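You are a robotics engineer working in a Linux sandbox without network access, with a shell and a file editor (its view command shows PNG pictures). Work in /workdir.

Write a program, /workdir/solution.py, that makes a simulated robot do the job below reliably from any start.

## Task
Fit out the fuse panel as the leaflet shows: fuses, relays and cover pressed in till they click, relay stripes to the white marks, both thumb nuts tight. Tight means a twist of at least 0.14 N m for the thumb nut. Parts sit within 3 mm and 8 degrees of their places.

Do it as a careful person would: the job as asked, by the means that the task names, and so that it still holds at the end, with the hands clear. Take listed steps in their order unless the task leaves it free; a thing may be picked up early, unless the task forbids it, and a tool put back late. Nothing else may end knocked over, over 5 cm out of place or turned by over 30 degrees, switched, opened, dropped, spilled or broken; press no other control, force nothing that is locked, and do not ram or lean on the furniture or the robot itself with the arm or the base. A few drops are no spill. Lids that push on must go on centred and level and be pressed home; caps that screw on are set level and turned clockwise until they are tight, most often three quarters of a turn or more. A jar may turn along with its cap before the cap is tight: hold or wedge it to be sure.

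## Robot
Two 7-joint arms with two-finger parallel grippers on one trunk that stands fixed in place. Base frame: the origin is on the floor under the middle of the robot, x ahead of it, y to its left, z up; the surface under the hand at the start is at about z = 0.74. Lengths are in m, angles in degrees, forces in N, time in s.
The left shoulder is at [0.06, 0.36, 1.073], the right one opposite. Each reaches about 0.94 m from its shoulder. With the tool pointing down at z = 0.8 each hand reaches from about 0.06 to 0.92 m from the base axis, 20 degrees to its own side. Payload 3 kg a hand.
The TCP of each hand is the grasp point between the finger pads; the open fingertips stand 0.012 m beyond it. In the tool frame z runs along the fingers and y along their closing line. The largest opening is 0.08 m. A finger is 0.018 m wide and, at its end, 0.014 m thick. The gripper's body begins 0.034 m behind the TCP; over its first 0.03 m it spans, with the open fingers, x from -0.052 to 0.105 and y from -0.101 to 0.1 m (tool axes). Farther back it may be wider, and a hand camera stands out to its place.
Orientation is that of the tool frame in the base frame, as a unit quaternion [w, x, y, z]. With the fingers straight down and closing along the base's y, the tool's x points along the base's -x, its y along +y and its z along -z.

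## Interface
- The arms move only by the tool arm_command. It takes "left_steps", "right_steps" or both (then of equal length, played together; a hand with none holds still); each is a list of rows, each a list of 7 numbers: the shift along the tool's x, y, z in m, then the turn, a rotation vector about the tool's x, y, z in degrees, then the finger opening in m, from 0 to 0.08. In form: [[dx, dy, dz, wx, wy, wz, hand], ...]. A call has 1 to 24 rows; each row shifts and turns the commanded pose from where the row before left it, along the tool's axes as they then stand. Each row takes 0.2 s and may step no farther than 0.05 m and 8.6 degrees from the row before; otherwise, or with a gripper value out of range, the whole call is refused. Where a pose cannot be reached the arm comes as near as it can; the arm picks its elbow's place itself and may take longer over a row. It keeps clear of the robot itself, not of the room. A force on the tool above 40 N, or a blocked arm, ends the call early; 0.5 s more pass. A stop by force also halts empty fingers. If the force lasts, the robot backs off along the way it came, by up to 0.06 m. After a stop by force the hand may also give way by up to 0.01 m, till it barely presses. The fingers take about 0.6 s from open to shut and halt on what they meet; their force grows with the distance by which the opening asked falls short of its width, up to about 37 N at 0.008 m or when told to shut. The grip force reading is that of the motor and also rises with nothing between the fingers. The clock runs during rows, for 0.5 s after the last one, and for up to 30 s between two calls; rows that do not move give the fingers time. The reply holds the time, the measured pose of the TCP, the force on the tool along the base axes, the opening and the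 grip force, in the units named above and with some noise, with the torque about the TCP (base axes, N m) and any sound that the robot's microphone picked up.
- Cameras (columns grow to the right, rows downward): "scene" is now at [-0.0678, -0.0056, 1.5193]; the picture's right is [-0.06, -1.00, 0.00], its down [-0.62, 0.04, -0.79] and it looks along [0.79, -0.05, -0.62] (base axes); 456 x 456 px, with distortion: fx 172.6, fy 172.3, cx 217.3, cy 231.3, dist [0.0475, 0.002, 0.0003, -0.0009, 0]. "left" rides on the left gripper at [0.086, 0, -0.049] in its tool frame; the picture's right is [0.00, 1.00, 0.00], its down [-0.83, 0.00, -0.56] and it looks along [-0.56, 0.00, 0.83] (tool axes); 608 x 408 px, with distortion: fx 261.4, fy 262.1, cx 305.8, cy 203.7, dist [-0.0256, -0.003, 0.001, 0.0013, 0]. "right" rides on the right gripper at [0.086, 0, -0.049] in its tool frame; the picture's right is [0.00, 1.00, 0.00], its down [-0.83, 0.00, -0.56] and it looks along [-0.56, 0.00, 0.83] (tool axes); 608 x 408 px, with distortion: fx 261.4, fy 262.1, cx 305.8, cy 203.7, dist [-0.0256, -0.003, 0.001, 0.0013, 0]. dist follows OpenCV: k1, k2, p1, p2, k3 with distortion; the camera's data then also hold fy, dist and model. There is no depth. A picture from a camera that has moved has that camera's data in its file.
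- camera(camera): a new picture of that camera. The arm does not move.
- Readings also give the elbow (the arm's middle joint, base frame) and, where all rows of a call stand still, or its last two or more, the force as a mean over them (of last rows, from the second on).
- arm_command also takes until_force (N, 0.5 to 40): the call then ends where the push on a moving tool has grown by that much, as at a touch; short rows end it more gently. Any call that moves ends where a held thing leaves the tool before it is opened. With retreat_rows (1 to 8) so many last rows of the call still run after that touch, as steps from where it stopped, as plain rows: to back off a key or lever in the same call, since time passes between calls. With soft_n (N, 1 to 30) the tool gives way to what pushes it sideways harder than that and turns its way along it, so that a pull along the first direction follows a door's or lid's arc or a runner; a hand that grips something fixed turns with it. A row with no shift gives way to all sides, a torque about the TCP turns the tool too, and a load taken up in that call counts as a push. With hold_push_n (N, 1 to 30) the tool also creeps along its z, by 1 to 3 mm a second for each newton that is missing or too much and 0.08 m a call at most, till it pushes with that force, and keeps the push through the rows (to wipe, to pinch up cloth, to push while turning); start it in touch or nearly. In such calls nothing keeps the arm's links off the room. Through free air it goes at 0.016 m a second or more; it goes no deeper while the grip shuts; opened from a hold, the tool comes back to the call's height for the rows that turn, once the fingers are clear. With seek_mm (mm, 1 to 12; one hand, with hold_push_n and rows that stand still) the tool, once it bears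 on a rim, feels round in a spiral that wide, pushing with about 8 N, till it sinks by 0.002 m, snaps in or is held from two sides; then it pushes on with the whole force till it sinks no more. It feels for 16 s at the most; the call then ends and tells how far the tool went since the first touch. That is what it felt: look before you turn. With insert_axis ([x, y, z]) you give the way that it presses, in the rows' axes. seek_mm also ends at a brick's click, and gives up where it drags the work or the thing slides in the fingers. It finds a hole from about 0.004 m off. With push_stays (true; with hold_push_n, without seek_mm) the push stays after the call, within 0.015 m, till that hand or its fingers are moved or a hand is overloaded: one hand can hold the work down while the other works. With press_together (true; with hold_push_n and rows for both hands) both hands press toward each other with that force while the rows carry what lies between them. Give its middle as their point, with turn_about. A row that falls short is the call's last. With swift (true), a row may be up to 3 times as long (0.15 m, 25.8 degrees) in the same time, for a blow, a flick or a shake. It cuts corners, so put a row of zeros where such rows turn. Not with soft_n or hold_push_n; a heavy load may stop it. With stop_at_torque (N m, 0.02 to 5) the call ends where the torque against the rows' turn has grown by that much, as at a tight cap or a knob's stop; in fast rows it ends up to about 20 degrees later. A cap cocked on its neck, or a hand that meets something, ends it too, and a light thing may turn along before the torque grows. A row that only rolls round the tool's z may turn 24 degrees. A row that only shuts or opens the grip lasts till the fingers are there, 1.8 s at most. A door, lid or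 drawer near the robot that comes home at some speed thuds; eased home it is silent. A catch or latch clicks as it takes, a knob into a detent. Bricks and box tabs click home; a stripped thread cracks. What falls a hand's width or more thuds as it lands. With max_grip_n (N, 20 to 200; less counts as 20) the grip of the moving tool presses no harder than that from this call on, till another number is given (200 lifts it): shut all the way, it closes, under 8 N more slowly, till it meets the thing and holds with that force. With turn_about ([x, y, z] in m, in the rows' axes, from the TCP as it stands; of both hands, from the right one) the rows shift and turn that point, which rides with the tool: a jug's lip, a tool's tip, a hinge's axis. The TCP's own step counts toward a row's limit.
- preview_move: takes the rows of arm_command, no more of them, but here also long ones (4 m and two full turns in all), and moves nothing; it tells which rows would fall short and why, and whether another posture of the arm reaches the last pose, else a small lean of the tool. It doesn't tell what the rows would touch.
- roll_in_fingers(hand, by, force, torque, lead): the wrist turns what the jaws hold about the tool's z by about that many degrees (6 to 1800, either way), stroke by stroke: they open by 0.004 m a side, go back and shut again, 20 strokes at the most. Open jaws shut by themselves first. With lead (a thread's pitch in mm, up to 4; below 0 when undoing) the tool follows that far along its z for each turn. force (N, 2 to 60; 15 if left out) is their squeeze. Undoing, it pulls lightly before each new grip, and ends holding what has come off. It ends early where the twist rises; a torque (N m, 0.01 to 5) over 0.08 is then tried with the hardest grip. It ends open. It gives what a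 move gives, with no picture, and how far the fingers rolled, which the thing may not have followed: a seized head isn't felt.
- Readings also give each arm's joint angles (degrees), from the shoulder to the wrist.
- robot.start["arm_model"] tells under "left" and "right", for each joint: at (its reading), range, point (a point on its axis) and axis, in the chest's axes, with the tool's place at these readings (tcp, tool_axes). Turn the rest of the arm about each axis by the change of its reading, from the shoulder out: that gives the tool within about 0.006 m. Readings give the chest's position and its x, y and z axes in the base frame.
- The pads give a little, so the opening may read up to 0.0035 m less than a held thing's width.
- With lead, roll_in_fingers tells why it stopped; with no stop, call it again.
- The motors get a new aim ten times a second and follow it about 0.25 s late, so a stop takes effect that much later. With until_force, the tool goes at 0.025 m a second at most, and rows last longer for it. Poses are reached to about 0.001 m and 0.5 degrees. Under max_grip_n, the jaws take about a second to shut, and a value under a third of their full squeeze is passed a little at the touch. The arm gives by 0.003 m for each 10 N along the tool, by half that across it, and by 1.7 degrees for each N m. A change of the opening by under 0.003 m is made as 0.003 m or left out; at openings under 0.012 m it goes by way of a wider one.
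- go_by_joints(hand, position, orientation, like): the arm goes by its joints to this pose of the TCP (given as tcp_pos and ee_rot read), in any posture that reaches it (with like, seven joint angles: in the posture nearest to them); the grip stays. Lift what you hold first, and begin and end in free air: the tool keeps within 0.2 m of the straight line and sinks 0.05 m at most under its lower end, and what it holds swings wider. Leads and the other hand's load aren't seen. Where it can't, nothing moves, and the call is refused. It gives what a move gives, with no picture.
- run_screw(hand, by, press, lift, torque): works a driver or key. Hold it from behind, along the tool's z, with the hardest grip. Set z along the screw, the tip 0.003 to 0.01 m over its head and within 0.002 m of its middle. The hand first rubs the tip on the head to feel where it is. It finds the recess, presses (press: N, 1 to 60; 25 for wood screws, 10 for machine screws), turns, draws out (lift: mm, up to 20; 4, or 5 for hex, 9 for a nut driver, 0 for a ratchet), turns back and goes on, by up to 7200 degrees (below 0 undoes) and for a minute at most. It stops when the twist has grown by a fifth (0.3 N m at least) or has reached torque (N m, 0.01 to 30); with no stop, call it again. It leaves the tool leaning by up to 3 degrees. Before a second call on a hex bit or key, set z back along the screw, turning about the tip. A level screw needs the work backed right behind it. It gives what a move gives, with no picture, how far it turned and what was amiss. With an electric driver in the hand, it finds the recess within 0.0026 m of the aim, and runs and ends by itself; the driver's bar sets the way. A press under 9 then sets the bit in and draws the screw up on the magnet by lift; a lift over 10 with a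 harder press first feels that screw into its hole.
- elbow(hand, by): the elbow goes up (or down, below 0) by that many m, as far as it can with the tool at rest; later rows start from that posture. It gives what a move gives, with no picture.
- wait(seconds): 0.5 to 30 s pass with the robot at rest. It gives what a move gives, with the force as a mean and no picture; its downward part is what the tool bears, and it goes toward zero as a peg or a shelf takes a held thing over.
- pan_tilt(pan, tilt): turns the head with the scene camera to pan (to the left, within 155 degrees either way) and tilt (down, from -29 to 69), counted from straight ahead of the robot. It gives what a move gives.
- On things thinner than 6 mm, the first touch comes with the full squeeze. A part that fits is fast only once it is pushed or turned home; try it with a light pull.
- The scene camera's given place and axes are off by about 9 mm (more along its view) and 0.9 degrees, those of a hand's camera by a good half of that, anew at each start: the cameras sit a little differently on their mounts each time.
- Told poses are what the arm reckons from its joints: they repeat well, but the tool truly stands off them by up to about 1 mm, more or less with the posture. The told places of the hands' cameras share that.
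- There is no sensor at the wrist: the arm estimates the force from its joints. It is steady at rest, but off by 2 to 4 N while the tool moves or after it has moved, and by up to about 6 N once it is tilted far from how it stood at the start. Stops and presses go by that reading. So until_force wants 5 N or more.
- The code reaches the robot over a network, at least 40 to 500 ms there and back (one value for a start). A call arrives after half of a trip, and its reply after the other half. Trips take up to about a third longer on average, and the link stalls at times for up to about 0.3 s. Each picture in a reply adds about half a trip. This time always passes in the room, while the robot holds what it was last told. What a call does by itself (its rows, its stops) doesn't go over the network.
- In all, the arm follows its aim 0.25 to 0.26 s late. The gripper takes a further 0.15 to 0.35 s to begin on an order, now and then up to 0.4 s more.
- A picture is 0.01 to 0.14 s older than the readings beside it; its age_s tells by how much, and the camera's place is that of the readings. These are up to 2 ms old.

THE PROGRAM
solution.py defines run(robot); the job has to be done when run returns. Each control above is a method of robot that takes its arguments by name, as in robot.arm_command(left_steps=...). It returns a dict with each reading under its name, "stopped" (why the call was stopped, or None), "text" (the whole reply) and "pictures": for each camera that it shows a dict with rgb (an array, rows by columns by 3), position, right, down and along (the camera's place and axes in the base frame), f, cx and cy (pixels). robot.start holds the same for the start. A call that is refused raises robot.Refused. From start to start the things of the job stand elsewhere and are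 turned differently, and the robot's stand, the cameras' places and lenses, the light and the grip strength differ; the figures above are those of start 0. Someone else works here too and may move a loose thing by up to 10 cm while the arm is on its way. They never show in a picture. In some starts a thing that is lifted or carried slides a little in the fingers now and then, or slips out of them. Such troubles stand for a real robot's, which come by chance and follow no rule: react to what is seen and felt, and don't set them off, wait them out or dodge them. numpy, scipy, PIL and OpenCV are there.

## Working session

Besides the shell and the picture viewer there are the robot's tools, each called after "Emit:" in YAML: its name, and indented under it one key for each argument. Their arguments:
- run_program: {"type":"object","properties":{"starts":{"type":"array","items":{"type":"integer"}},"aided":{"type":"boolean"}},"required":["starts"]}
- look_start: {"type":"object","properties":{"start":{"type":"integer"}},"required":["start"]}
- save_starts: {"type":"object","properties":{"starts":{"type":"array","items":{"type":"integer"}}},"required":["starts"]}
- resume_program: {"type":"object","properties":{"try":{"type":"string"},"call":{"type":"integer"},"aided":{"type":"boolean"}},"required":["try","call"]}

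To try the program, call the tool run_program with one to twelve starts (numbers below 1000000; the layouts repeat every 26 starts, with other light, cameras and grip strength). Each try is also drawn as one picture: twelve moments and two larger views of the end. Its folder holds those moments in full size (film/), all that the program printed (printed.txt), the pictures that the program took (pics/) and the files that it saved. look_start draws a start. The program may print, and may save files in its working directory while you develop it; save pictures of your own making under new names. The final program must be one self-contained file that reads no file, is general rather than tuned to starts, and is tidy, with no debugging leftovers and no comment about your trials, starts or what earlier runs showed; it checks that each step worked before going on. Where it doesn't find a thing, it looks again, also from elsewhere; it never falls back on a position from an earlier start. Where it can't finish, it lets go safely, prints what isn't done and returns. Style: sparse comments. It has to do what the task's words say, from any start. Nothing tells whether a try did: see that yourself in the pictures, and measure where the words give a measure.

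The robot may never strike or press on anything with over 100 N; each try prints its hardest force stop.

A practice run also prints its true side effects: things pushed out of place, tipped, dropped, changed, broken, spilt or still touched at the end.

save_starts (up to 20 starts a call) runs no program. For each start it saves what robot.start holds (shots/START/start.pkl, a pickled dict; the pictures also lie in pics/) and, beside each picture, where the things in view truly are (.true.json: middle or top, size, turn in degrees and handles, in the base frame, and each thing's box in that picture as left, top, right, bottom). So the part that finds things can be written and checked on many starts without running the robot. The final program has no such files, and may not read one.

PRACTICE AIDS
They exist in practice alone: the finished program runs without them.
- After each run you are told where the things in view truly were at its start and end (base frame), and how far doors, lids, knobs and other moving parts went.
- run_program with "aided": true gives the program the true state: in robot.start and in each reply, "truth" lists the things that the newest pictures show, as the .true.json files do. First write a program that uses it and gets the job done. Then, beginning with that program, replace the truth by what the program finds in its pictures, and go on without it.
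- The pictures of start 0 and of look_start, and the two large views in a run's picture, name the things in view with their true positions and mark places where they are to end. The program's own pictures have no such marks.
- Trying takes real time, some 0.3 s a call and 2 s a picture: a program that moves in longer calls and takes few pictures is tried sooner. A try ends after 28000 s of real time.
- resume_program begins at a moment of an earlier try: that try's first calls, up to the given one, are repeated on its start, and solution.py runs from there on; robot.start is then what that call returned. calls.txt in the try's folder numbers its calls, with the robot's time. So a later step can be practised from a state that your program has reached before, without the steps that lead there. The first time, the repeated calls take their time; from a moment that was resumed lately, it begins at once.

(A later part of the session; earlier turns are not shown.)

```bash
cd /workdir; cat src/d_view.py
```

```text
# ---------------------------------------------------------------- pictures

def placement(picture):
    axes = frame(np.transpose([picture['right'], picture['down'], picture['along']]))
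    return shift(picture['position']) @ spin(rotation_vector(axes))


def ramp(value, start, end):
    return np.clip((value - start) / (end - start), 0, 1)


class Camera:
    def __init__(self, picture, tool):
        self.told = inverse(tool) @ placement(picture)
        self.mount = self.told
        self.tint = np.ones(3, np.float32)

    def balance(self, views):
        whites = np.array([view.white() for view in views if view.camera is self]).reshape(-1, 3)
        if len(whites):
            self.tint = np.median(whites / whites.mean(1, keepdims=True), 0).astype(np.float32)


class View:
    """One picture of a hand camera, with the place it was taken from."""

    def __init__(self, picture, camera, opening):
        self.camera, self.opening = camera, opening
        self.tool = placement(picture) @ inverse(camera.told)
        self.rgb = picture['rgb'].astype(np.float32) / 255
        self.focal = np.array([picture['f'], picture.get('fy', picture['f'])])
        self.centre = np.array([picture['cx'], picture['cy']])
        self.dist = picture.get('dist', np.zeros(5))
        self.fingers = finger_boxes(opening).at(self.tool)
        self.maps = {}

    @property
    def pose(self):
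        return self.tool @ self.camera.mount

    def project(self, points, pose=None):
        local = carry(inverse(self.pose if pose is None else pose), points)
        depth = np.maximum(local[..., 2], 1e-4)
        x, y = local[..., 0] / depth, local[..., 1] / depth
        k1, k2, p1, p2, k3 = self.dist
        r2 = np.minimum(x * x + y * y, 3)
        gain = 1 + r2 * (k1 + r2 * (k2 + r2 * k3)) + 2 * (p1 * y + p2 * x)
        return np.stack([x * gain + p2 * r2, y * gain + p1 * r2], -1) * self.focal + self.centre

    def sample(self, image, points):
        pixels = self.project(points).astype(np.float32)
        count = pixels.size // 2
        padded = np.zeros((count // 512 + 1, 512, 2), np.float32)
        padded.ravel()[:2 * count] = pixels.ravel()
        values = cv2.remap(image, padded, None, cv2.INTER_LINEAR, borderMode=cv2.BORDER_REPLICATE)
        return values.reshape(-1, *image.shape[2:])[:count].reshape(pixels.shape[:-1] + image.shape[2:])

    def frames(self, points, margin=3):
        pixels = self.project(points)
        return ((pixels > margin) & (pixels < np.array(self.rgb.shape[1::-1]) - 1 - margin)).all(-1)

    def sees(self, points, screens=Boxes()):
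        flat = np.reshape(points, (-1, 3))
        clear = self.frames(flat)
        clear[clear] = ~(screens + self.fingers).hide(flat[clear], spot(self.pose)).any(0)
        return clear.reshape(np.shape(points)[:-1])

    def grain(self, point):
        """Size of a pixel at that point."""
        return length(point - spot(self.pose)) / self.focal[0]

    def white(self):
        """Colour of the bright, grey part of the picture, which is the table."""
        pixels = self.rgb[::4, ::4].reshape(-1, 3)
        level = pixels.min(1)
        low, high = np.percentile(level, [55, 85])
        return np.median(pixels[(level >= low) & (level <= high)], 0)

    def hsv(self):
        if 'hsv' not in self.maps:
            balanced = cv2.GaussianBlur(self.rgb, (0, 0), 0.7) / self.camera.tint
            self.maps['hsv'] = cv2.cvtColor(balanced / (self.white() / self.camera.tint).mean(), cv2.COLOR_RGB2HSV)
        return self.maps['hsv']

    def paint(self, name):
        """How well each pixel fits that paint, from 0 to 1."""
        if name not in self.maps:
            hue, saturation, value = cv2.split(self.hsv())
            middle, spread, saturations, values = PAINTS[name]
            match = ramp(np.abs((hue - middle + 180) % 360 - 180), spread + 8, spread)
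            for channel, (a, b, c, d) in ((saturation, saturations), (value, values)):
                match = match * ramp(channel, a, b) * ramp(channel, d, c)
            self.maps[name] = np.maximum(match, self.paint(ALSO[name]) if name in ALSO else 0).astype(np.float32)
        return self.maps[name]


# Hue and its spread; then saturation and brightness, each as: none, full, full, none.
PAINTS = {
    'black': (0, 180, (-1, 0, 2, 3), (-1, 0, 0.22, 0.42)),
    'slate': (0, 180, (-1, 0, 0.3, 0.5), (-1, 0, 0.7, 0.85)),
    'white': (0, 180, (-1, 0, 0.15, 0.35), (0.3, 0.55, 3, 4)),
    'glass': (198, 12, (0.04, 0.08, 0.22, 0.32), (0.3, 0.5, 3, 4)),
    'red': (358, 6, (0.22, 0.45, 2, 3), (0.12, 0.25, 3, 4)),
    'orange': (23, 5, (0.35, 0.6, 2, 3), (0.35, 0.7, 3, 4)),
    'shaded orange': (13, 7, (0.5, 0.7, 2, 3), (0.03, 0.08, 0.7, 0.9)),
    'yellow': (51, 5, (0.25, 0.5, 2, 3), (0.2, 0.45, 3, 4)),
    'shaded yellow': (43, 5, (0.55, 0.75, 2, 3), (0.04, 0.12, 0.7, 0.9)),
    'green': (135, 15, (0.12, 0.3, 2, 3), (0.08, 0.18, 3, 4)),
    'blue': (221, 10, (0.3, 0.55, 2, 3), (0.06, 0.16, 3, 4)),
    'brown': (19, 5, (0.2, 0.42, 2, 3), (0.03, 0.08, 0.65, 0.9)),
    'copper': (22, 6, (0.3, 0.55, 2, 3), (0.15, 0.3, 3, 4)),
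    'brass': (40, 6, (0.45, 0.68, 2, 3), (0.08, 0.2, 3, 4)),
    'glint': (52, 10, (0.15, 0.28, 0.6, 0.75), (0.95, 1.1, 3, 4)),
    'blade': (36, 7, (0.25, 0.5, 2, 3), (0.08, 0.25, 3, 4)),
    'wood': (33, 9, (0.15, 0.3, 2, 3), (0.1, 0.25, 3, 4)),
}
ALSO = {'shaded orange': 'orange', 'shaded yellow': 'yellow', 'brass': 'glint'}


class Overhead:
    """Maps of paints on level planes over the table, agreed between several views."""

    def __init__(self, views, table, cell=0.003, centre=(0.66, 0.0), half=(0.42, 0.72)):
        self.table, self.cell = table, cell
        self.xs, self.ys = centre[0] + span(half[0], cell), centre[1] + span(half[1], cell)
        points = self.points(0.01)
        self.weights = {view: np.maximum(unit(spot(view.pose) - points)[..., 2] - 0.45, 0) * view.sees(points)
                        for view in views}

    def points(self, height):
        return grid(self.xs, self.ys, [self.table + height]).reshape(len(self.xs), -1, 3)

    def heat(self, paint, height):
        points = self.points(height)
        total = np.zeros(points.shape[:2])
        for view, weight in self.weights.items():
            total[weight > 0] += weight[weight > 0] * view.sample(view.paint(paint), points[weight > 0])
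        return (total / (sum(self.weights.values()) + 0.03)).astype(np.float32)

    def locate(self, pieces, height, yaws, taken=Boxes(), rim=0.012):
        """Level pose at which the pieces best cover their paints, clear of the given boxes; how well."""
        allowed = taken.clearance(self.points(2 * MM)) > 0
        heats = [allowed * self.heat(piece.paint, height + piece.centre[2] + piece.half[2]) for piece in pieces]
        steps = span(max(length(np.abs(p.centre[:2]) + p.half[:2]) for p in pieces) + 2 * rim, self.cell)
        best = -np.inf, None
        for yaw in yaws:
            local, response = carry(turn(Z, -yaw), grid(steps, steps, [0])), 0
            for piece, heat in zip(pieces, heats):
                excess = (np.abs(local - piece.centre) - piece.half)[:, :2].max(1).reshape(len(steps), -1)
                inside, around = excess < 0, (excess > 0) & (excess < rim)
                kernel = inside / inside.sum() - around / around.sum()
                response += cv2.filter2D(heat, -1, kernel, borderType=cv2.BORDER_CONSTANT) / len(pieces)
            i, j = np.unravel_index(response.argmax(), response.shape)
            if response[i, j] > best[0]:
                best = response[i, j], shift([self.xs[i], self.ys[j], self.table + height]) @ turn(Z, yaw)
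        return best[::-1]

    def blobs(self, paint, height, taken):
        """Places where a patch of the paint stands out, the clearest first."""
        heat, points = self.heat(paint, height), self.points(height)
        inner, outer = (cv2.GaussianBlur(heat, (0, 0), size / self.cell) for size in (0.006, 0.02))
        response = inner - outer
        peaks = (response == cv2.dilate(response, np.ones((7, 7)))) & (response > 0.1)
        points = points[peaks][np.argsort(-response[peaks])]
        return points[taken.clearance(points) > 0]


def find_edges(view, shape, poses, reach, screens):
    """Along each contour normal: the offset to the likeliest edge and how strong that is."""
    k, e, points, normals = shape.outline(poses, spot(view.pose))
    shown = view.sees(points + 0.8 * MM * normals, screens)
    k, e, points, normals = k[shown], e[shown], points[shown], normals[shown]
    step = max(0.5 * view.grain(spot(poses[0])), reach / 12)
    offsets = span(max(reach, 2 * step) + 2 * step, step)
    line = points[:, None] + offsets[:, None] * normals[:, None]
    colours = view.sample(view.rgb, line)
    level = 0.15 + 0.5 * (colours[:, 2:] + colours[:, :-2]).max(-1) / 2
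    strength = length(colours[:, 2:] - colours[:, :-2]) / level
    for paint in set(shape.paints) - {''}:
        own = shape.paints[shape.owner[e]] == paint
        match = np.pad(view.sample(view.paint(paint), line[own]), ((0, 0), (3, 3)), 'edge')
        strength[own] *= 0.25 + 0.75 * ramp(match[:, :-8] - match[:, 8:], 0, 0.5)
    inner = strength[:, 1:-1]
    crest = (inner >= strength[:, :-2]) & (inner >= strength[:, 2:])
    best = (inner * crest * np.exp(-0.5 * (offsets[2:-2] / max(reach, 2 * step)) ** 2)).argmax(1)
    left, top, right = (strength[np.arange(len(best)), best + i] for i in range(3))
    fraction = np.clip(0.5 * (right - left) / np.maximum(2 * top - left - right, 1e-6), -0.5, 0.5)
    top = top * crest.any(1)
    return k, e, points, normals, offsets[best + 2] + fraction * step, top / (top + 0.15)


def align(views, shape, poses, slack, reaches, screens=Boxes(), axes=np.eye(4), floor=None):
    """Draw the poses' contours onto the pictures' edges. Slack: m and degrees, along the given axes."""
    basis = np.kron(np.eye(2), axes[:3, :3])
    prior = basis @ np.diag(np.r_[slack[:3], np.radians(slack[3:])] ** -2.0) @ basis.T
    first = poses = np.reshape(poses, (-1, 4, 4))
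    for reach in reaches:
        drift = np.hstack([spot(poses) - spot(first), rotation_vector(poses @ inverse(first))])
        matrix, pull = np.tile(prior, (len(poses), 1, 1)), -drift @ prior
        for view in views:
            k, e, points, normals, offset, strength = find_edges(view, shape, poses, reach, screens)
            grain = np.hypot(view.grain(spot(poses[0])), 0.4 * MM)
            weight = strength ** 2 * shape.size[e] / (4 * MM) / grain ** 2
            weight /= 1 + (offset / (0.35 * reach + 0.3 * grain)) ** 2
            slope = np.hstack([normals, np.cross(points - spot(poses)[k], normals)])
            share = (k == np.arange(len(poses))[:, None]) * weight
            matrix += (share @ (slope[:, :, None] * slope[:, None]).reshape(-1, 36)).reshape(-1, 6, 6)
            pull += share @ (slope * offset[:, None])
        if floor is not None:
            corners = carry(poses, shape.corners)
            lowest = corners[np.arange(len(poses)), corners[..., 2].argmin(1)]
            slope = np.hstack([np.tile(Z, (len(poses), 1)), np.cross(lowest - spot(poses), Z)])
            gap = floor - lowest[:, 2]
            weight = np.where(gap > 0, 0.5 * MM, 1.5 * MM - 0.5 * gap)[:, None] ** -2.0
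            matrix += weight[..., None] * slope[:, :, None] * slope[:, None]
            pull += weight * slope * gap[:, None]
        step = np.linalg.solve(matrix, pull[..., None])[..., 0]
        poses = frame((spin(step[:, 3:]) @ poses)[:, :3, :3], spot(poses) + step[:, :3])
    return poses


def rate(views, shape, poses, screens=Boxes()):
    """Evidence for each pose from edges and paints; near 1 for a perfect match, below 0 for none."""
    count, (edges, fill) = len(poses), np.zeros((2, len(poses)))
    body = shape.pieces[0].half
    girth, area = 8 * length(body) / 3 ** 0.5 * 1.3, 2 * (body * np.roll(body, 1)).sum()
    for view in views:
        grain = np.hypot(view.grain(spot(poses[0])), 0.6 * MM)
        k, e, points, normals, offset, strength = find_edges(view, shape, poses, 1.5 * grain, screens)
        spill = view.sample(view.paint(shape.paints[0]), points + 3 * grain * normals) * (shape.owner[e] == 0)
        edges += np.bincount(k, shape.size[e] * (strength / (1 + (offset / grain) ** 2) - 0.3 - spill / 2), count) / girth
        k, f, points, areas = shape.surface(poses, spot(view.pose))
        areas = areas * view.sees(points, screens) / area * np.where(shape.face_owner[f] == 0, 1, 2)
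        for paint in set(shape.paints) - {''}:
            own = shape.paints[shape.face_owner[f]] == paint
            fill += np.bincount(k[own], areas[own] * (view.sample(view.paint(paint), points[own]) - 0.5), count)
    return (edges + fill) / len(views)


# ---------------------------------------------------------------- the panel's lettering

def ink_map(view, panel, xs, ys):
    points = carry(panel, grid(xs, ys, [PLATE_TOP * MM]))
    return view.sample(view.rgb, points).min(-1).reshape(len(xs), len(ys)), points.reshape(len(xs), -1, 3)


def match_lettering(view, panel, cell=0.001):
    """Where the labels seem to lie in this view, when the panel is only roughly known."""
    xs, ys = np.arange(-0.08, 0.1, cell), np.arange(-0.205, 0.135, cell)
    ink, points = ink_map(view, panel, xs, ys)
    ink = cv2.morphologyEx(ink, cv2.MORPH_TOPHAT, np.ones((7, 7))) * view.sees(points)
    ink = cv2.GaussianBlur(np.minimum(ink, 0.35), (0, 0), 1.5).astype(np.float32)
    margin, best = 28, (-np.inf, None)
    for yaw, scale in itertools.product(span(4.5, 1.5), (0.97, 1.0, 1.03)):
        centres = carry(turn(Z, yaw), LABEL_SPOTS * [scale, scale, 1])
        template = np.zeros((len(xs) - 2 * margin, len(ys) - 2 * margin), np.float32)
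        for centre, half in zip(centres, LABELS[:, 2:]):
            gap = np.maximum(np.abs(xs[margin:-margin, None] - centre[0]) - half[0],
                             np.abs(ys[margin:-margin] - centre[1]) - half[1])
            template += (gap < -0.003) * 2.0 - (gap < 0.001)
        response = cv2.matchTemplate(ink, template, cv2.TM_CCORR)
        peak = np.unravel_index(response.argmax(), response.shape)
        if response[peak] > best[0]:
            best = response[peak], centres + np.r_[np.subtract(peak, margin) * cell, 0]
    return best[1]


def read_labels(view, panel, centres, screens):
    """Indices of the labels in plain sight and the pixels of their centres."""
    found = []
    for i, (centre, half) in enumerate(zip(centres, LABELS[:, 2:])):
        inked = carry(panel, centre + grid([-1, 1], [-1, 0, 1], [1]) * [*half - 0.0015, 0.5 * MM])
        if not view.sees(inked, screens).all() or unit(spot(view.pose) - inked[0])[2] < 0.45:
            continue
        for _ in range(4):
            xs, ys = centre[0] + span(half[0], 0.3 * MM), centre[1] + span(half[1], 0.3 * MM)
            grey = ink_map(view, panel, xs, ys)[0]
            dark, light = np.percentile(grey, [20, 95])
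            ink = np.clip((grey - dark) / (light - dark + 1e-6) - 0.2, 0, 0.7) + 1e-9
            centre = np.array([ink.sum(1) @ xs / ink.sum(), ink.sum(0) @ ys / ink.sum(), centre[2]])
        if light - dark > 0.15 and ink[[0, -1]].mean(1).max() < 0.03 and ink[:, [0, -1]].mean(0).max() < 0.08:
            found.append((i, *view.project(carry(panel, centre))))
    found = np.reshape(found, (-1, 3))
    return found[:, 0].astype(int), found[:, 1:]


def adjust(views, readings, panel, mount_slack):
    """Fit the cameras' mounts and the panel's pose to the labels read in the views."""
    cameras = list(dict.fromkeys(view.camera for view in views))
    slack = np.r_[0.03, 0.03, 0.01, 0.1, np.tile([mount_slack] * 3 + [0.015] * 3, len(cameras)),
                  np.full(3 * len(views), 0.5 * MM)]

    def unpack(scaled):
        place, mounts, sways = np.split(scaled * slack, [4, 4 + 6 * len(cameras)])
        return (panel @ shift(place[:3]) @ spin(place[3] * Z),
                [c.mount @ shift(m[:3]) @ spin(m[3:]) for c, m in zip(cameras, mounts.reshape(-1, 6))],
                shift(sways.reshape(-1, 3)))

    def misses(scaled):
        pose, mounts, sways = unpack(scaled)
        spots = carry(pose, LABEL_SPOTS)
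        errors = np.concatenate([
            view.project(spots[index], sway @ view.tool @ mounts[cameras.index(view.camera)]) - pixels
            for view, (index, pixels), sway in zip(views, readings, sways)]).ravel() / 0.2
        return np.r_[errors / (1 + (errors / 2) ** 2) ** 0.25, scaled]

    result = least_squares(misses, np.zeros(len(slack)), method='lm', max_nfev=12 * len(slack))
    pose, mounts, _ = unpack(result.x)
    for camera, mount in zip(cameras, mounts):
        camera.mount = mount
    return pose, 0.2 * np.median(np.abs(result.fun[:-len(slack)]))


def panel_offset(view, panel, screens):
    """How far the panel seems to stand off its place, which shows the arm's own error at this pose."""
    index, pixels = read_labels(view, panel, LABEL_SPOTS, screens)
    spots = carry(panel, LABEL_SPOTS[index])

    def misses(scaled):
        return np.r_[(view.project(spots + scaled * MM) - pixels).ravel() / 0.4, scaled / [1, 1, 0.7]]

    return least_squares(misses, np.zeros(3), loss='soft_l1').x * MM


def pad_offset(views):
    """How far the finger pads seem to stand off their place in these views of one camera and opening."""
    still = copy.copy(views[0])
    still.rgb, still.maps = np.median([view.rgb for view in views], 0), {}
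    still.tool, still.fingers = np.eye(4), Boxes()
    shape = pads(np.mean([view.opening for view in views]))
    return spot(align([still], shape, np.eye(4), [0.01] * 3 + [0.001] * 3, np.array([3, 2, 1.5, 1, 1]) * MM)[0])



def calibrate(views, panel):
    """Set the cameras' mounts by the panel's lettering and the finger pads; the panel's exact pose."""
    near = [view for view in views
            if view.sees(carry(panel, LABEL_SPOTS)).sum() >= 6 and view.grain(spot(panel)) < 1.45 * MM]
    readings = [read_labels(view, panel, match_lettering(view, panel), Boxes()) for view in near]
    if sum(len(index) for index, _ in readings) < 20:
        raise Setback("the panel's lettering could not be read")
    panel, _ = adjust(near, readings, panel, 0.008)
    for mount_slack in (0.008, 1e-4):
        readings = [read_labels(view, panel, LABEL_SPOTS, PANEL.boxes.at(panel)) for view in near]
        panel, miss = adjust(near, readings, panel, mount_slack)
        for camera in {view.camera for view in near if mount_slack > MM}:
            camera.mount = shift(-pad_offset([view for view in views if view.camera is camera])) @ camera.mount
    if miss > 0.3 or len({view.camera for view, (index, _) in zip(near, readings) if len(index) >= 5}) < 2:
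        for view in views:
            view.camera.mount = view.camera.told
        raise Setback('the cameras could not be calibrated')
    return panel
```

```bash
cd /workdir; cat src/e_find.py
```

```text
# ---------------------------------------------------------------- finding parts

CUBE = frame(Rotation.create_group('O').as_matrix())
LYING, ON_EDGE, UPRIGHT = turn(Y, 90), turn(X, 90), turn(X, 180)
LEVEL = np.array([0.01, 0.01, 0.004, 4, 4, 25])
RESTING = np.array([0.01, 0.01, 0.0003, 0.2, 0.2, 25])
FREE = np.array([0.01, 0.01, 0.01, 20, 20, 25])
STEADY = np.array([0.0005, 0.0003, 0.0005, 0.3, 0.5, 0.3])
SLIDING = np.array([0.005, 0.0003, 0.004, 0.4, 10, 0.4])
DOUBTFUL, LIKELY, SURE = 0.25, 0.4, 0.65


class Kind:
    """A sort of part.

    rests, yaws: the ways it can lie. twins: turns that leave its body looking alike.
    alike: turns that leave it fitting. downs: its axes that may point down when it is put aside.
    grips: frames with y along a line that the jaws can close on, and the half size of what they meet.
    """

    def __init__(self, name, shape, rests, yaws, twins, alike, downs, grips):
        self.name, self.family, self.shape = name, name.split()[-1], shape
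        self.twins, self.alike = np.reshape(twins, (-1, 4, 4)), np.reshape(alike, (-1, 4, 4))
        self.downs, self.grips = np.array(downs), grips
        self.body = Shape(shape.pieces[0], pitch=10 if self.family == 'cover' else 5)
        self.paint, self.half = shape.pieces[0].paint.split()[-1], shape.pieces[0].half
        self.rests = np.array([turn(Z, yaw) @ rest for rest in rests for yaw in yaws])
        self.usual = {'fuse': 1.15, 'relay': 0.7, 'nut': 0.75}.get(self.family, 0.55)
        self.height = -carry(rests[0], shape.corners)[:, 2].min()


def plug_grips(shape):
    x, y, z = shape.pieces[0].half
    blades = 5.85 * MM
    return [(np.eye(4), (x, y, z)), (turn(Z, 90), (y, x, z)),
            (shift(blades * Z) @ ON_EDGE, (0.55 * x, z + blades, 0.55 * y))]


def fuse(colour):
    shape = fuse_shape('shaded ' + colour if 'shaded ' + colour in PAINTS else colour)
    return Kind(colour + ' fuse', shape, [LYING, ON_EDGE, UPRIGHT], range(0, 180, 30), turn(X, [0, 90, 180, 270]),
                turn(Z, [0, 180]), [X, -X], plug_grips(shape))


def relay(colour):
    shape = relay_shape(colour)
    return Kind(colour + ' relay', shape, [LYING, turn(Y, 65), turn(Y, 115)], range(0, 180, 22), CUBE,
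                np.eye(4), [X, -X, Y, -Y], plug_grips(shape))


FUSES = {colour: fuse(colour) for colour in ('green', 'yellow', 'orange', 'blue', 'red')}
RELAYS = {colour: relay(colour) for colour in ('black', 'blue', 'brown')}
THUMB_NUT = Kind('thumb nut', NUT, [UPRIGHT, LYING], range(0, 180, 30), turn(X, [0, 180]),
                 turn(Z, np.arange(0, 360, 20)), [Z],
                 [(turn(Z, yaw), (0.006, 0.0102, 0.0045)) for yaw in range(0, 180, 20)]
                 + [(shift(2 * MM * Z) @ ON_EDGE, (0.006, 0.0065, 0.006))])
MAIN_LINK = Kind('copper link', LINK, [UPRIGHT], [0], np.eye(4), turn(Z, [0, 180]), [Z],
                 [(np.eye(4), LINK.pieces[0].half)])
FUSE_COVER = Kind('fuse cover', COVER, [UPRIGHT], [0], np.eye(4), turn(Z, [0, 180]), [Z],
                  [(np.eye(4), COVER.pieces[0].half)])


class Part:
    """A part on the table; or, with the width that it is gripped by, in the frame of the tool that holds it."""

    def __init__(self, kind, pose, merit=0.0, width=0.0):
        self.kind, self.pose, self.merit, self.width = kind, pose, merit, width

    @property
    def boxes(self):
        return self.kind.shape.boxes.at(self.pose)

    def clashes(self, boxes):
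        """Whether its core reaches into the boxes."""
        return boxes.clearance(carry(self.pose, grid(*[[-0.6, 0, 0.6]] * 3) * self.kind.half)).min() < -MM


def best_views(views, point, screens, count=4):
    ring = point + grid([-0.008, 0.008], [-0.008, 0.008], [0.003])
    worth = [view.sees(ring, screens).mean() ** 2 * unit(spot(view.pose) - point)[2] / view.grain(point)
             for view in views]
    return [views[i] for i in np.argsort(worth)[::-1][:count] if worth[i] > 0.25 * max(worth)]


def focus(views, kind, point, floor):
    """The point near this one at which the kind's paint gathers in all the views."""
    points = grid(point[0] + span(0.015, 0.003), point[1] + span(0.015, 0.003),
                  floor + kind.height + np.arange(0, 0.031, 0.003))
    ball = grid(*[span(0.0081, 0.004)] * 2, [0])
    ball = ball[length(ball) < 0.01]
    agreement = -2 * (points[:, 2] - floor)
    for view in views:
        cloud = points[:, None] + 1.4 * ball @ view.pose[:3, :3].T
        agreement += view.sample(view.paint(kind.paint), cloud).mean(1) / len(views)
    return points[agreement.argmax()]


def laid_flat(poses, shape, floor):
    """The poses tipped onto their lowest face and set on the floor."""
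    axes = poses[np.arange(len(poses)), :3, np.abs(poses[:, 2, :3]).argmax(1)]
    lean = np.cross(axes * np.sign(axes[:, 2:]), Z)
    poses = frame((spin(unit(lean) * np.arcsin(length(lean))[:, None]) @ poses)[:, :3, :3], spot(poses))
    return shift((floor - carry(poses, shape.corners)[..., 2].min(1))[:, None] * Z) @ poses


def refine(views, kind, poses, slack, screens, floor):
    """Fit the body, then choose between the turns that leave it looking alike and fit the whole."""
    def fitted(shape, poses, reaches, count):
        if slack is RESTING:
            poses = laid_flat(poses, shape, floor)
        poses = poses[np.argsort(-rate(views, shape, poses, screens))[:count]]
        poses = align(views, shape, poses, slack, np.array(reaches) * MM, screens, floor=floor)
        merits = rate(views, shape, poses, screens)
        return Part(kind, poses[merits.argmax()], merits.max() / kind.usual)

    return fitted(kind.shape, fitted(kind.body, poses, [5, 4, 3, 2, 1.5], 6).pose @ kind.twins, [3, 2, 1.5, 1], 5)


def identify(views, kind, guess, floor, screens):
    """The part of this kind that best explains the views near the guessed pose."""
    screens = screens.near(spot(guess), 0.12)
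    views = best_views(views, spot(guess), screens)
    if not views:
        return Part(kind, guess, -1)
    if kind.family in ('link', 'cover'):
        poses = shift(grid([-4, 0, 4], [-4, 0, 4], [0]) * MM) @ guess
    else:
        poses = np.vstack([shift(focus(views, kind, spot(guess), floor)) @ kind.rests, guess[None]])
    poses = align(views, kind.body, poses, LEVEL, np.array([6, 5, 4]) * MM, screens, floor=floor)
    poses = poses[np.argsort(-rate(views, kind.body, poses, screens))[:6]]
    flat = refine(views, kind, poses, RESTING, screens, floor)
    leaning = refine(views, kind, poses, FREE, screens, floor)
    propped = screens.clearance(carry(leaning.pose, kind.shape.points)).min() < 3 * MM
    leaning.merit -= 0.08 if propped else 0.22
    return max(flat, leaning, key=lambda part: part.merit)


def follow(view, part, screens):
    """The part as one more view shows it, at the height it is known to have; None if it has left its place."""
    shape, screens = part.kind.shape, screens.near(spot(part.pose), 0.12)
    pose = align([view], shape, part.pose, [0.002, 0.002, 0.0003, 1, 1, 2], np.array([2.5, 2, 1.5, 1]) * MM, screens)
    merit = rate([view], shape, pose, screens)[0] / part.kind.usual
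    shown = view.sees(carry(part.pose, shape.face_points), screens).mean()
    return Part(part.kind, pose[0], merit) if merit > 0.3 * part.merit * shown - 0.05 else None


def find_held(view, load):
    """The load's pose in the tool's frame as the view shows it; it can slide and pivot between the pads."""
    def fitted(poses, slack, reaches):
        return align([view], shape, poses, slack, np.array(reaches) * MM, axes=view.tool)

    shape, expected = load.kind.shape, view.tool @ load.pose
    slid = view.tool @ shift(grid([-5, 0, 5], [0], [-4, 0, 4]) * MM) @ load.pose
    slid = fitted(slid, SLIDING, [3, 2.5, 2, 1.5])
    slid = slid[np.argsort(-rate([view], shape, slid))[:2]]
    if load.kind.family == 'relay':
        slid = (slid[:, None] @ turn(Z, [0, 90, 180, 270])).reshape(-1, 4, 4)
    poses = np.vstack([fitted(expected, STEADY, [2.5, 2, 1.5, 1, 0.7]), fitted(slid, SLIDING, [1.5, 1, 0.7, 0.7])])
    merits = rate([view], shape, poses) / load.kind.usual
    merits[1:] -= 0.15 + 0.008 * np.minimum(degrees_from(poses[1:, :3, 2] @ expected[:3, 2]), 15)
    return Part(load.kind, inverse(view.tool) @ poses[merits.argmax()], merits.max(), load.width)


def brightness(views, points):
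    seen = np.array([view.frames(points) for view in views])
    light = np.array([view.sample(view.hsv(), points)[..., 2] for view in views])
    return ((light * seen).sum(0) + 0.07) / (seen.sum(0) + 0.1)


def find_leaflet(views, panel):
    """By its two dark drawings, then by where its print lies still between the views."""
    patches = [grid([0], np.r_[-178:-90:20], [30, 45, 60]), grid([0], np.r_[-35:50:20], [30, 45, 60]),
               np.vstack([grid([0], [-198, -78, -62, 72], [25, 45, 65]), grid([0], np.r_[-180:50:40], [9])])]
    poses = panel @ shift(grid(0.23 + span(0.1, 0.007), span(0.3, 0.007), [0]))
    levels = [brightness(views, carry(poses @ SLOPE, patch * MM)).mean(1) for patch in patches]
    steps = grid(span(0.018, 0.002), [0], span(8, 1))
    poses = poses[(levels[2] - np.maximum(*levels[:2])).argmax()] @ shift(steps * X) @ turn(Z, steps[:, 2])
    points = carry(poses @ SLOPE, grid([0], np.r_[-195:195:5], np.r_[15:150:6]) * MM)
    prints = np.array([view.sample(view.rgb[..., 1] - cv2.blur(view.rgb[..., 1], (15, 15)), points)
                       * view.frames(points) for view in views])
    pose = poses[((prints.sum(0) ** 2).sum(1) / (prints ** 2).sum((0, 2))).argmax()]
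    spots = grid([0], np.r_[-202:74:2], np.r_[15:80:3]) * MM
    ink = ramp(brightness(views, carry(pose @ SLOPE, spots)), 0.6, 0.4) + 1e-9
    return pose @ shift(np.clip(ink @ spots[:, 1] / ink.sum() + 0.0685, -0.008, 0.008) * Y)


class Bench:
    """What is known of the things on the table."""

    def __init__(self, panel, table):
        self.panel, self.table = panel, table
        self.stands, self.rest, self.leaflet = Boxes(), Boxes(), Boxes()
        self.loose, self.fitted = [], []

    def fixtures(self):
        if self.panel is None:
            return Boxes()
        return sum((part.boxes for part in self.fitted), (PANEL.boxes + LOOM).at(self.panel) + self.stands + self.leaflet)

    def obstacles(self, without=None):
        return sum((part.boxes for part in self.loose if part is not without), self.fixtures())

    def floor(self, point):
        """Height of the table, or of the top of the panel or link rest if the point is well over that."""
        ledges = boxes_of(PANEL.pieces[:2]).at(self.panel) + self.rest
        over = (np.abs(carry(ledges.back, point)) < ledges.halves[:, 0] - 0.004)[:, :2].all(1)
        return (spot(ledges.poses)[over, 2] + ledges.halves[over, 0, 2]).max(initial=self.table)

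    def identify(self, views, kind, guess):
        fixtures = self.fixtures()
        part = identify(views, kind, guess, self.floor(spot(guess)), fixtures)
        centre = spot(part.pose)
        if part.clashes(self.stands) or fixtures.clearance(centre) < -2 * MM or centre[2] > self.table + 0.07:
            part.merit = -1
        if boxes_of([p for p in PANEL.pieces if p.paint == kind.paint]).at(self.panel).clearance(centre) < 0.012:
            part.merit -= 0.45
        return part

    def find_stands(self, views):
        overhead, self.stands = Overhead(views, self.table), Boxes()
        self.leaflet = LEAFLET.at(find_leaflet(views, self.panel))
        for shape in (FUSE_RACK, RELAY_RACK, LINK_REST):
            pose, _ = overhead.locate(shape.pieces[:1], 0, range(-90, 90, 5), self.fixtures())
            pose = align(best_views(views, spot(pose) + 0.02 * Z, Boxes()), shape, pose,
                         [0.01, 0.01, 1e-4, 0.01, 0.01, 5], np.array([6, 4, 2, 2]) * MM)[0]
            self.stands += shape.boxes.at(pose)
        self.rest = LINK_REST.boxes.at(pose)

    def search(self, views, overhead, kind, count):
        """Parts of this kind, the surest first."""
        fixtures = self.fixtures()
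        if kind is FUSE_COVER:
            guesses = [overhead.locate(COVER.pieces, 0.005, range(-90, 90, 5), fixtures)[0] @ shift(0.015 * Z)]
        elif kind is MAIN_LINK:
            guesses = [overhead.locate(LINK.pieces[:1], height, range(-90, 90, 8), rim=0.007)[0]
                       for height in (0.0155, 0.0015, 0.031)]
        else:
            guesses = [shift(point) for height in (max(kind.height, 0.008), 0.035)
                       for point in overhead.blobs(kind.paint, height, fixtures)[:count + 3]]
        parts = []
        for guess in guesses:
            if all(length((spot(guess) - spot(part.pose))[:2]) > 0.02 for part in parts if part.merit > 0.7):
                parts.append(self.identify(views, kind, guess @ UPRIGHT))
        return parts

    def take_stock(self, views, wanted):
        """Find the wanted parts afresh; where two are seen in one place, the surer one counts."""
        overhead = Overhead(views, self.table)
        found = [part for kind in dict.fromkeys(wanted) for part in self.search(views, overhead, kind, wanted.count(kind))]
        self.loose = []
        for part in sorted(found, key=lambda part: -part.merit):
            if part.merit > DOUBTFUL and not any(part.clashes(other.boxes) for other in self.loose):
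                if part.merit > SURE or len(self.of_kind(part.kind)) < wanted.count(part.kind):
                    self.loose.append(part)

    def known(self, part):
        return any(part.clashes(other.boxes) for other in self.loose if other.merit > SURE)

    def forget(self, part):
        self.loose = [other for other in self.loose if other is not part]

    def of_kind(self, kind):
        return [part for part in self.loose if part.kind is kind]
```

```bash
cd /workdir; cat src/f_plan.py
```

```text
# ---------------------------------------------------------------- planning

class Seat:
    """A part's place on the panel. In mm: x, y, z of its body's middle; the height over that at which
    it first can touch the panel; and the one at which the hand may let go."""

    def __init__(self, name, kind, place, yaw, entry, proud=0.0):
        self.name, self.kind = name, kind
        self.pose = shift(np.multiply(place, MM)) @ turn(Z, yaw) @ UPRIGHT
        self.entry, self.proud = entry * MM, proud * MM


# In the leaflet's order.
SEATS = [
    *[Seat(f'{colour} relay {i + 1}', RELAYS[colour], (*RELAY_SOCKETS[i], 44), 90, 10)
      for i, colour in enumerate(('black', 'blue', 'black', 'brown'))],
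    *[Seat(f'{colour} fuse {i + 1}', FUSES[colour], (*FUSE_SLOTS[i], 44.5), 90, 10.5)
      for i, colour in enumerate(('green', 'yellow', 'orange', 'yellow', 'blue', 'green', 'red', 'yellow'))],
    Seat('main link', MAIN_LINK, (*np.mean(STUDS, 0), 30.5), 0, 11, 5),
    *[Seat(f'thumb nut {i + 1}', THUMB_NUT, (*stud, 40.5), 0, 8, 5) for i, stud in enumerate(STUDS)],
    Seat('fuse cover', FUSE_COVER, (0, 0, 41), 90, 35)]

BODY_CLOUD = np.vstack([HAND.skin(0.016), WRIST.skin(0.06)])
PAD = grid(np.r_[-7.5:8:3], [0], np.r_[-4.5:11:1]) * MM
LEANS = np.vstack([downward(0, np.arange(-42, 21, 2)), downward() @ turn(X, [-22, -11, 11, 22])])
HOVER = 0.045
EASY_GRIP = 1.8
Grasp = collections.namedtuple('Grasp', 'score arm tool opening load')


def finger_cloud(opening):
    return np.vstack([finger_boxes(opening).skin(0.01), finger_tips(opening).skin(0.0036)])


def grasps(part, floor, face, half, askew):
    """Tool poses that put the pads on a pair of the part's faces, and the area in mm2 that they'd meet."""
    target, tools = part.pose @ face, []
    line = target[:3, 1]
    lines = [line, unit(line * [1, 1, 0])][:1 + (abs(line[2]) > 0.08)]
    offsets = {'nut': [0], 'link': [0, 8, -8], 'cover': [0, 30, -30, 60, -60]}.get(
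        part.kind.family, [0, 5, -5] if askew else [0, 5, -5, 8.5, -8.5, 10.5, -10.5])
    bites = [-4, 2, 5, 8] if askew else [-12, -9, -6, -3, 0, 2, 4, 5.5, 7, 8.5]
    if askew:
        skews = span(45, 15) if part.kind.family in ('fuse', 'relay') else [0]
        lines = [(turn(Z, heading(line) + skew) @ turn(Y, slant))[:3, 0] for skew, slant in grid(skews, [0, -7, 7])]
    tips = finger_tips(2 * half[1] + 0.014).corners().reshape(-1, 3)
    for closing in [side * line for line in lines for side in (1, -1)]:
        down = unit(closing * closing[2] - Z)
        base = frame(np.c_[np.cross(closing, down), closing, down], spot(target))
        local = inverse(base) @ target
        square = (np.degrees(np.arctan2(local[2, 0], local[0, 0])) + 45) % 90 - 45
        pitches = [square] + [pitch for pitch in range(-40, 21, 10) if abs(pitch - square) > 4]
        pitch, along, bite = grid([-42, -30, -15, 0, 14, 23] if askew else pitches, offsets, bites).T
        depth = (8 - bite) * MM - np.abs(local[2, :3]) @ half
        poses = base @ shift(np.c_[along * MM, 0 * along, depth]) @ turn(Y, -pitch) @ shift(-8 * MM * Z)
        sunk = np.maximum(floor + 1.8 * MM - carry(poses, tips)[..., 2].min(1), 0)
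        poses = shift(sunk[:, None] * down / down[2]) @ poses
        tools.append(poses[np.unique(np.c_[pitch, along, np.round(spot(poses)[:, 2] / MM)], True, axis=0)[1]])
    tools, areas = np.vstack(tools), []
    for side in (1, -1):
        margin = half - np.abs(carry(inverse(target) @ tools, PAD + side * half[1] * Y))
        areas.append(3 * (ramp(margin[..., 0], -MM, MM) * ramp(margin[..., 2], -MM, MM)).sum(1))
    areas = np.minimum(*areas)
    return tools[areas > 16], areas[areas > 16]


def squared(held, face):
    """The part's pose in the tool's frame once the jaws have centred it."""
    target = held @ face
    line = target[:3, 1] * np.sign(target[1, 1])
    return frame((spin(np.cross(line, Y)) @ target)[:3, :3], spot(target) * [1, 0, 1]) @ inverse(face)


def best_lean(kind, held):
    """For loads: how far they are left from lying properly, in degrees, and the lean of the tool for that."""
    misfit = degrees_from(-((LEANS[:, None] @ held)[..., 2, :3] @ kind.downs.T).min(-1))
    return misfit.min(0), LEANS[misfit.argmin(0)]


def handover(load, margin=0.0):
    """The taking hand's pose in the giving hand's frame, to hold the load by its head; None if it can't."""
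    kind, axis = load.kind, load.pose[:3, 2]
    angle = degrees_from(axis[2])
    if angle < 84 or abs(axis[1]) > 0.15 or (axis[0] < 0 and angle < 170) or kind is MAIN_LINK:
        return None
    across = unit(np.cross(axis, Y))
    head = frame(np.c_[across, np.cross(axis, across), axis], spot(load.pose) - kind.half[2] * axis)
    if kind is THUMB_NUT:
        return head @ turn(Z, 90) @ shift(-2 * MM * Z) if angle > 170 else None
    if kind.family != 'relay' and abs(load.pose[1, 1]) < 0.9:
        return None
    takers = head @ shift(-np.outer([3, 4, 5], Z) * MM) @ turn(Y, -max(98 - angle, 0))
    gaps = (finger_boxes(load.width) + finger_tips(load.width)).gaps(takers, finger_cloud(load.width + 0.006))
    return takers[np.argmax(gaps > min(2 * MM, gaps.max() - 1e-6))] if gaps.max() > 1.2 * MM + margin else None


class Planner:
    def __init__(self, bench, arms):
        self.bench, self.arms = bench, arms

    def room(self, tools, opening, without=None, load=None):
        """For each tool pose, the least gap between the hand, with its load, and the things on the table."""
        obstacles, table = self.bench.obstacles(without), self.bench.table
        fingers = finger_cloud(opening)
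        if load is not None:
            fingers = np.vstack([fingers, load.boxes.skin(0.015)])
        lowest = [carry(tools, cloud)[..., 2].min(1) - table for cloud in (fingers, BODY_CLOUD)]
        return np.min([obstacles.gaps(tools, fingers, 0.03), obstacles.gaps(tools, BODY_CLOUD, 0.035) - 4 * MM,
                       np.maximum(5 * lowest[0], lowest[0]), lowest[1] - 3 * MM], 0)

    def seating(self, arm, load, seat):
        """The load's pose at its seat, turned to suit the arm; None if this grip can't put it there."""
        kind = load.kind
        if degrees_from(load.pose[2, 2]) > (4 if kind is THUMB_NUT else 16) or abs(spot(load.pose)[0]) > 0.012:
            return None
        if kind.family == 'fuse' and abs(load.pose[1, 1]) < 0.9:
            return None
        places = self.bench.panel @ seat.pose @ kind.alike
        tools = shift(seat.proud * Z) @ places @ inverse(load.pose)
        postures, strain = arm.chain.solve(tools)
        if kind is THUMB_NUT:
            strain += [0.05 * abs(arm.free_roll(posture)[0] - 10) for posture in postures]
        strain[self.room(tools, load.width + 0.008) < -0.3 * MM] = np.inf
        best = strain.argmin()
        return places[best] if np.isfinite(strain[best]) else None

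    def can_finish(self, arm, load, seat):
        """Whether the load can go to its seat from this grip, at once or by way of the other hand."""
        if self.seating(arm, load, seat) is not None:
            return True
        taker = handover(load)
        other = self.arms[arm is self.arms[0]]
        return taker is not None and self.seating(
            other, Part(load.kind, inverse(taker) @ load.pose, width=load.width), seat) is not None

    def options(self, part, failed, askew):
        """Ways to pick the part up, square to its faces or askew."""
        kind, options = part.kind, []
        skin = kind.shape.boxes.skin(0.004)
        floor = self.bench.table if kind is MAIN_LINK else self.bench.floor(spot(part.pose))
        for face, half in kind.grips:
            if abs((part.pose @ face)[2, 1]) > 0.6:
                continue
            tools, areas = grasps(part, floor, face, np.array(half), askew)
            held = inverse(tools) @ part.pose
            x, y, z = np.moveaxis(np.abs(carry(held, skin)), -1, 0)
            widths = np.where(kind is THUMB_NUT, 2 * half[1], 2 * (y * (x < 0.011) * (z < 0.015)).max(1))
            rooms = np.empty((3, len(tools)))
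            for width in np.unique(np.round(widths, 3)):
                alike = np.round(widths, 3) == width
                rooms[:, alike] = [self.room(tools[alike], width + 2 * gap, part) / MM for gap in (0.007, 0.003, 0)]
            rooms = np.minimum(rooms[:2], rooms[2])
            ease = 0.4 * np.minimum(rooms, 4) + np.minimum(rooms, 0) + [[0.6], [0]]
            scores = (ease.max(0) + 0.6 * np.log2(np.minimum(areas, 160) / 25) - degrees_from(-tools[:, 2, 2]) / 40
                      - degrees_from(np.abs((held @ face)[:, 1, 1])) / 40 - 15 * np.abs(spot(held)[:, 0])
                      - best_lean(kind, held)[0] / 25)
            for pose in failed:
                distance, angle = apart(tools, pose)
                scores -= 1.5 * (distance < 0.02) * (angle < 25)
            usable = np.flatnonzero(rooms.max(0) > -3)
            if not len(usable):
                continue
            _, first, group = np.unique(np.round(tools[usable, :3, :3].reshape(-1, 9), 2), True, True, axis=0)
            for arm in self.arms:
                totals = scores[usable] - 0.4 * arm.chain.solve(tools[usable[first]])[1][group.ravel()]
                options += [Grasp(total, arm, tools[i], widths[i] + (0.014, 0.006)[ease[:, i].argmax()],
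                                  Part(kind, held[i] if askew else squared(held[i], face),
                                       width=widths[i] if askew else 2 * half[1]))
                            for total, i in zip(totals, usable) if np.isfinite(total)]
        return sorted(options, key=lambda option: -option.score)

    @staticmethod
    def reachable(grasp):
        return np.isfinite(grasp.arm.chain.solve(np.array([grasp.tool @ shift(-HOVER * Z), grasp.tool]))[1]).all()

    def grasp(self, part, seat=None, failed=()):
        """The best way to pick the part up, if possible one that leads on to the seat; None if there is none."""
        square = self.options(part, failed, False)
        best = next(filter(self.reachable, square[:60]), None)
        if best is None or best.score < EASY_GRIP:
            askew = next(filter(self.reachable, self.options(part, failed, True)[:60]), None)
            best = max(filter(None, (best, askew)), key=lambda option: option.score, default=None)
        onward = (option for option in square if seat and best and option.score > best.score - 2.2
                  and (option.load.pose[2, 2] > 0.95 or handover(option.load, 2 * MM) is not None))
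        return next((option for option in itertools.islice(onward, 40)
                     if self.reachable(option) and self.can_finish(option.arm, option.load, seat)), best)

    def grip_ease(self, part):
        grasp = self.grasp(part)
        return min(grasp.score, EASY_GRIP) if grasp else -9

    def crowded(self, part):
        """Whether the parts that go in before it would leave too little room to pick this one up."""
        bench = copy.copy(self.bench)
        turn_comes = max(i for i, seat in enumerate(SEATS) if seat.kind is part.kind)
        bench.fitted = [Part(seat.kind, bench.panel @ seat.pose) for seat in SEATS[:turn_comes]]
        if all(other.boxes.clearance(spot(part.pose)) > 0.125 for other in bench.fitted):
            return False
        later = Planner(bench, self.arms).grip_ease(part)
        return later < EASY_GRIP - 0.5 and later < self.grip_ease(part) - 0.5

    def blocker(self, part):
        """A loose neighbour that is in the way of gripping the part and can be moved."""
        bench, ease = copy.copy(self.bench), self.grip_ease(part)
        for other in self.bench.loose:
            if other is not part and other.kind is not MAIN_LINK and other.boxes.clearance(spot(part.pose)) < 0.11:
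                bench.loose = [thing for thing in self.bench.loose if thing is not other]
                if min(Planner(bench, self.arms).grip_ease(part), self.grip_ease(other)) > ease + 0.8:
                    return other

    def siding(self, arm):
        """A tool pose that puts the load down in the clear, lying the way that is easiest to take up."""
        load = arm.load
        lean = best_lean(load.kind, load.pose[None])[1][0]
        cloud = load.boxes.skin(0.015)
        lowest = carry(lean, np.vstack([cloud, finger_cloud(load.width + 0.02), BODY_CLOUD]))[:, 2].min()
        x, y, yaw = grid(np.r_[0.40:0.55:0.02], span(0.4, 0.02), range(0, 360, 30)).T
        tools = shift(np.c_[x, y, 0 * x + self.bench.table + MM - lowest]) @ turn(Z, yaw) @ lean
        costs = 4 * np.hypot(3 * (x - 0.46), y) - 60 * self.bench.obstacles().gaps(tools, cloud)
        costs += (tools @ load.pose)[:, 0, 2]
        best = np.argsort(costs)
        tools, costs = (a[np.r_[best[:40], best[40:1000:16]]] for a in (tools, costs))
        postures, strain = arm.chain.solve(tools)
        costs += 0.4 * strain + 10 * (self.room(tools, load.width + 0.02) < 0)
        return tools[costs.argmin()]

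    def lookouts(self, point, distance):
        """An arm and two poses from which its camera sees the point well, from different sides."""
        yaw, pitch = grid(range(0, 360, 30), [0, -22, 12]).T
        fixtures, best = self.bench.fixtures(), (np.inf, None, None)
        ring = point + grid([-0.015, 0.015], [-0.015, 0.015], [0.005])
        for arm in self.arms:
            tools = aimed(arm, point, distance, yaw, pitch)
            postures, strain = arm.chain.solve(tools)
            eyes = spot(tools @ arm.camera.mount)
            hidden = np.array([fixtures.hide(ring, eye).any(0).mean() for eye in eyes])
            costs = np.where(self.room(tools, 0.08) > 0.015, 0.5 * strain + np.abs(pitch) / 40 + 2 * hidden, np.inf)
            rays = unit(eyes - point)
            pairs = costs + costs[:, None] + np.abs(degrees_from(rays @ rays.T) - 55) / 10
            pairs += 0.02 * np.abs(postures - arm.joints).sum(1)[:, None]
            order = list(np.unravel_index(pairs.argmin(), pairs.shape))
            if pairs.min() < best[0]:
                best = pairs.min(), arm, tools[order]
        if best[1] is None:
            raise Setback('it is out of reach')
        return best[1:]

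    def clear_swing(self, arm, postures):
        """Whether the hand stays clear while the joints go evenly from each posture to the next."""
        path = np.vstack([np.linspace(a, b, int(np.abs(b - a).max() / 0.06) + 4) for a, b in zip(postures, postures[1:])])
        return self.room(arm.chain.forward(path)[0], arm.width, load=arm.load).min() > 0.018


def aimed(arm, point, distance, yaw, pitch):
    """The tool pose that has the point in the middle of the camera's picture."""
    camera = downward(yaw, pitch) @ arm.camera.mount
    return shift(point - distance * camera[..., :3, 2] - spot(camera)) @ downward(yaw, pitch)
```

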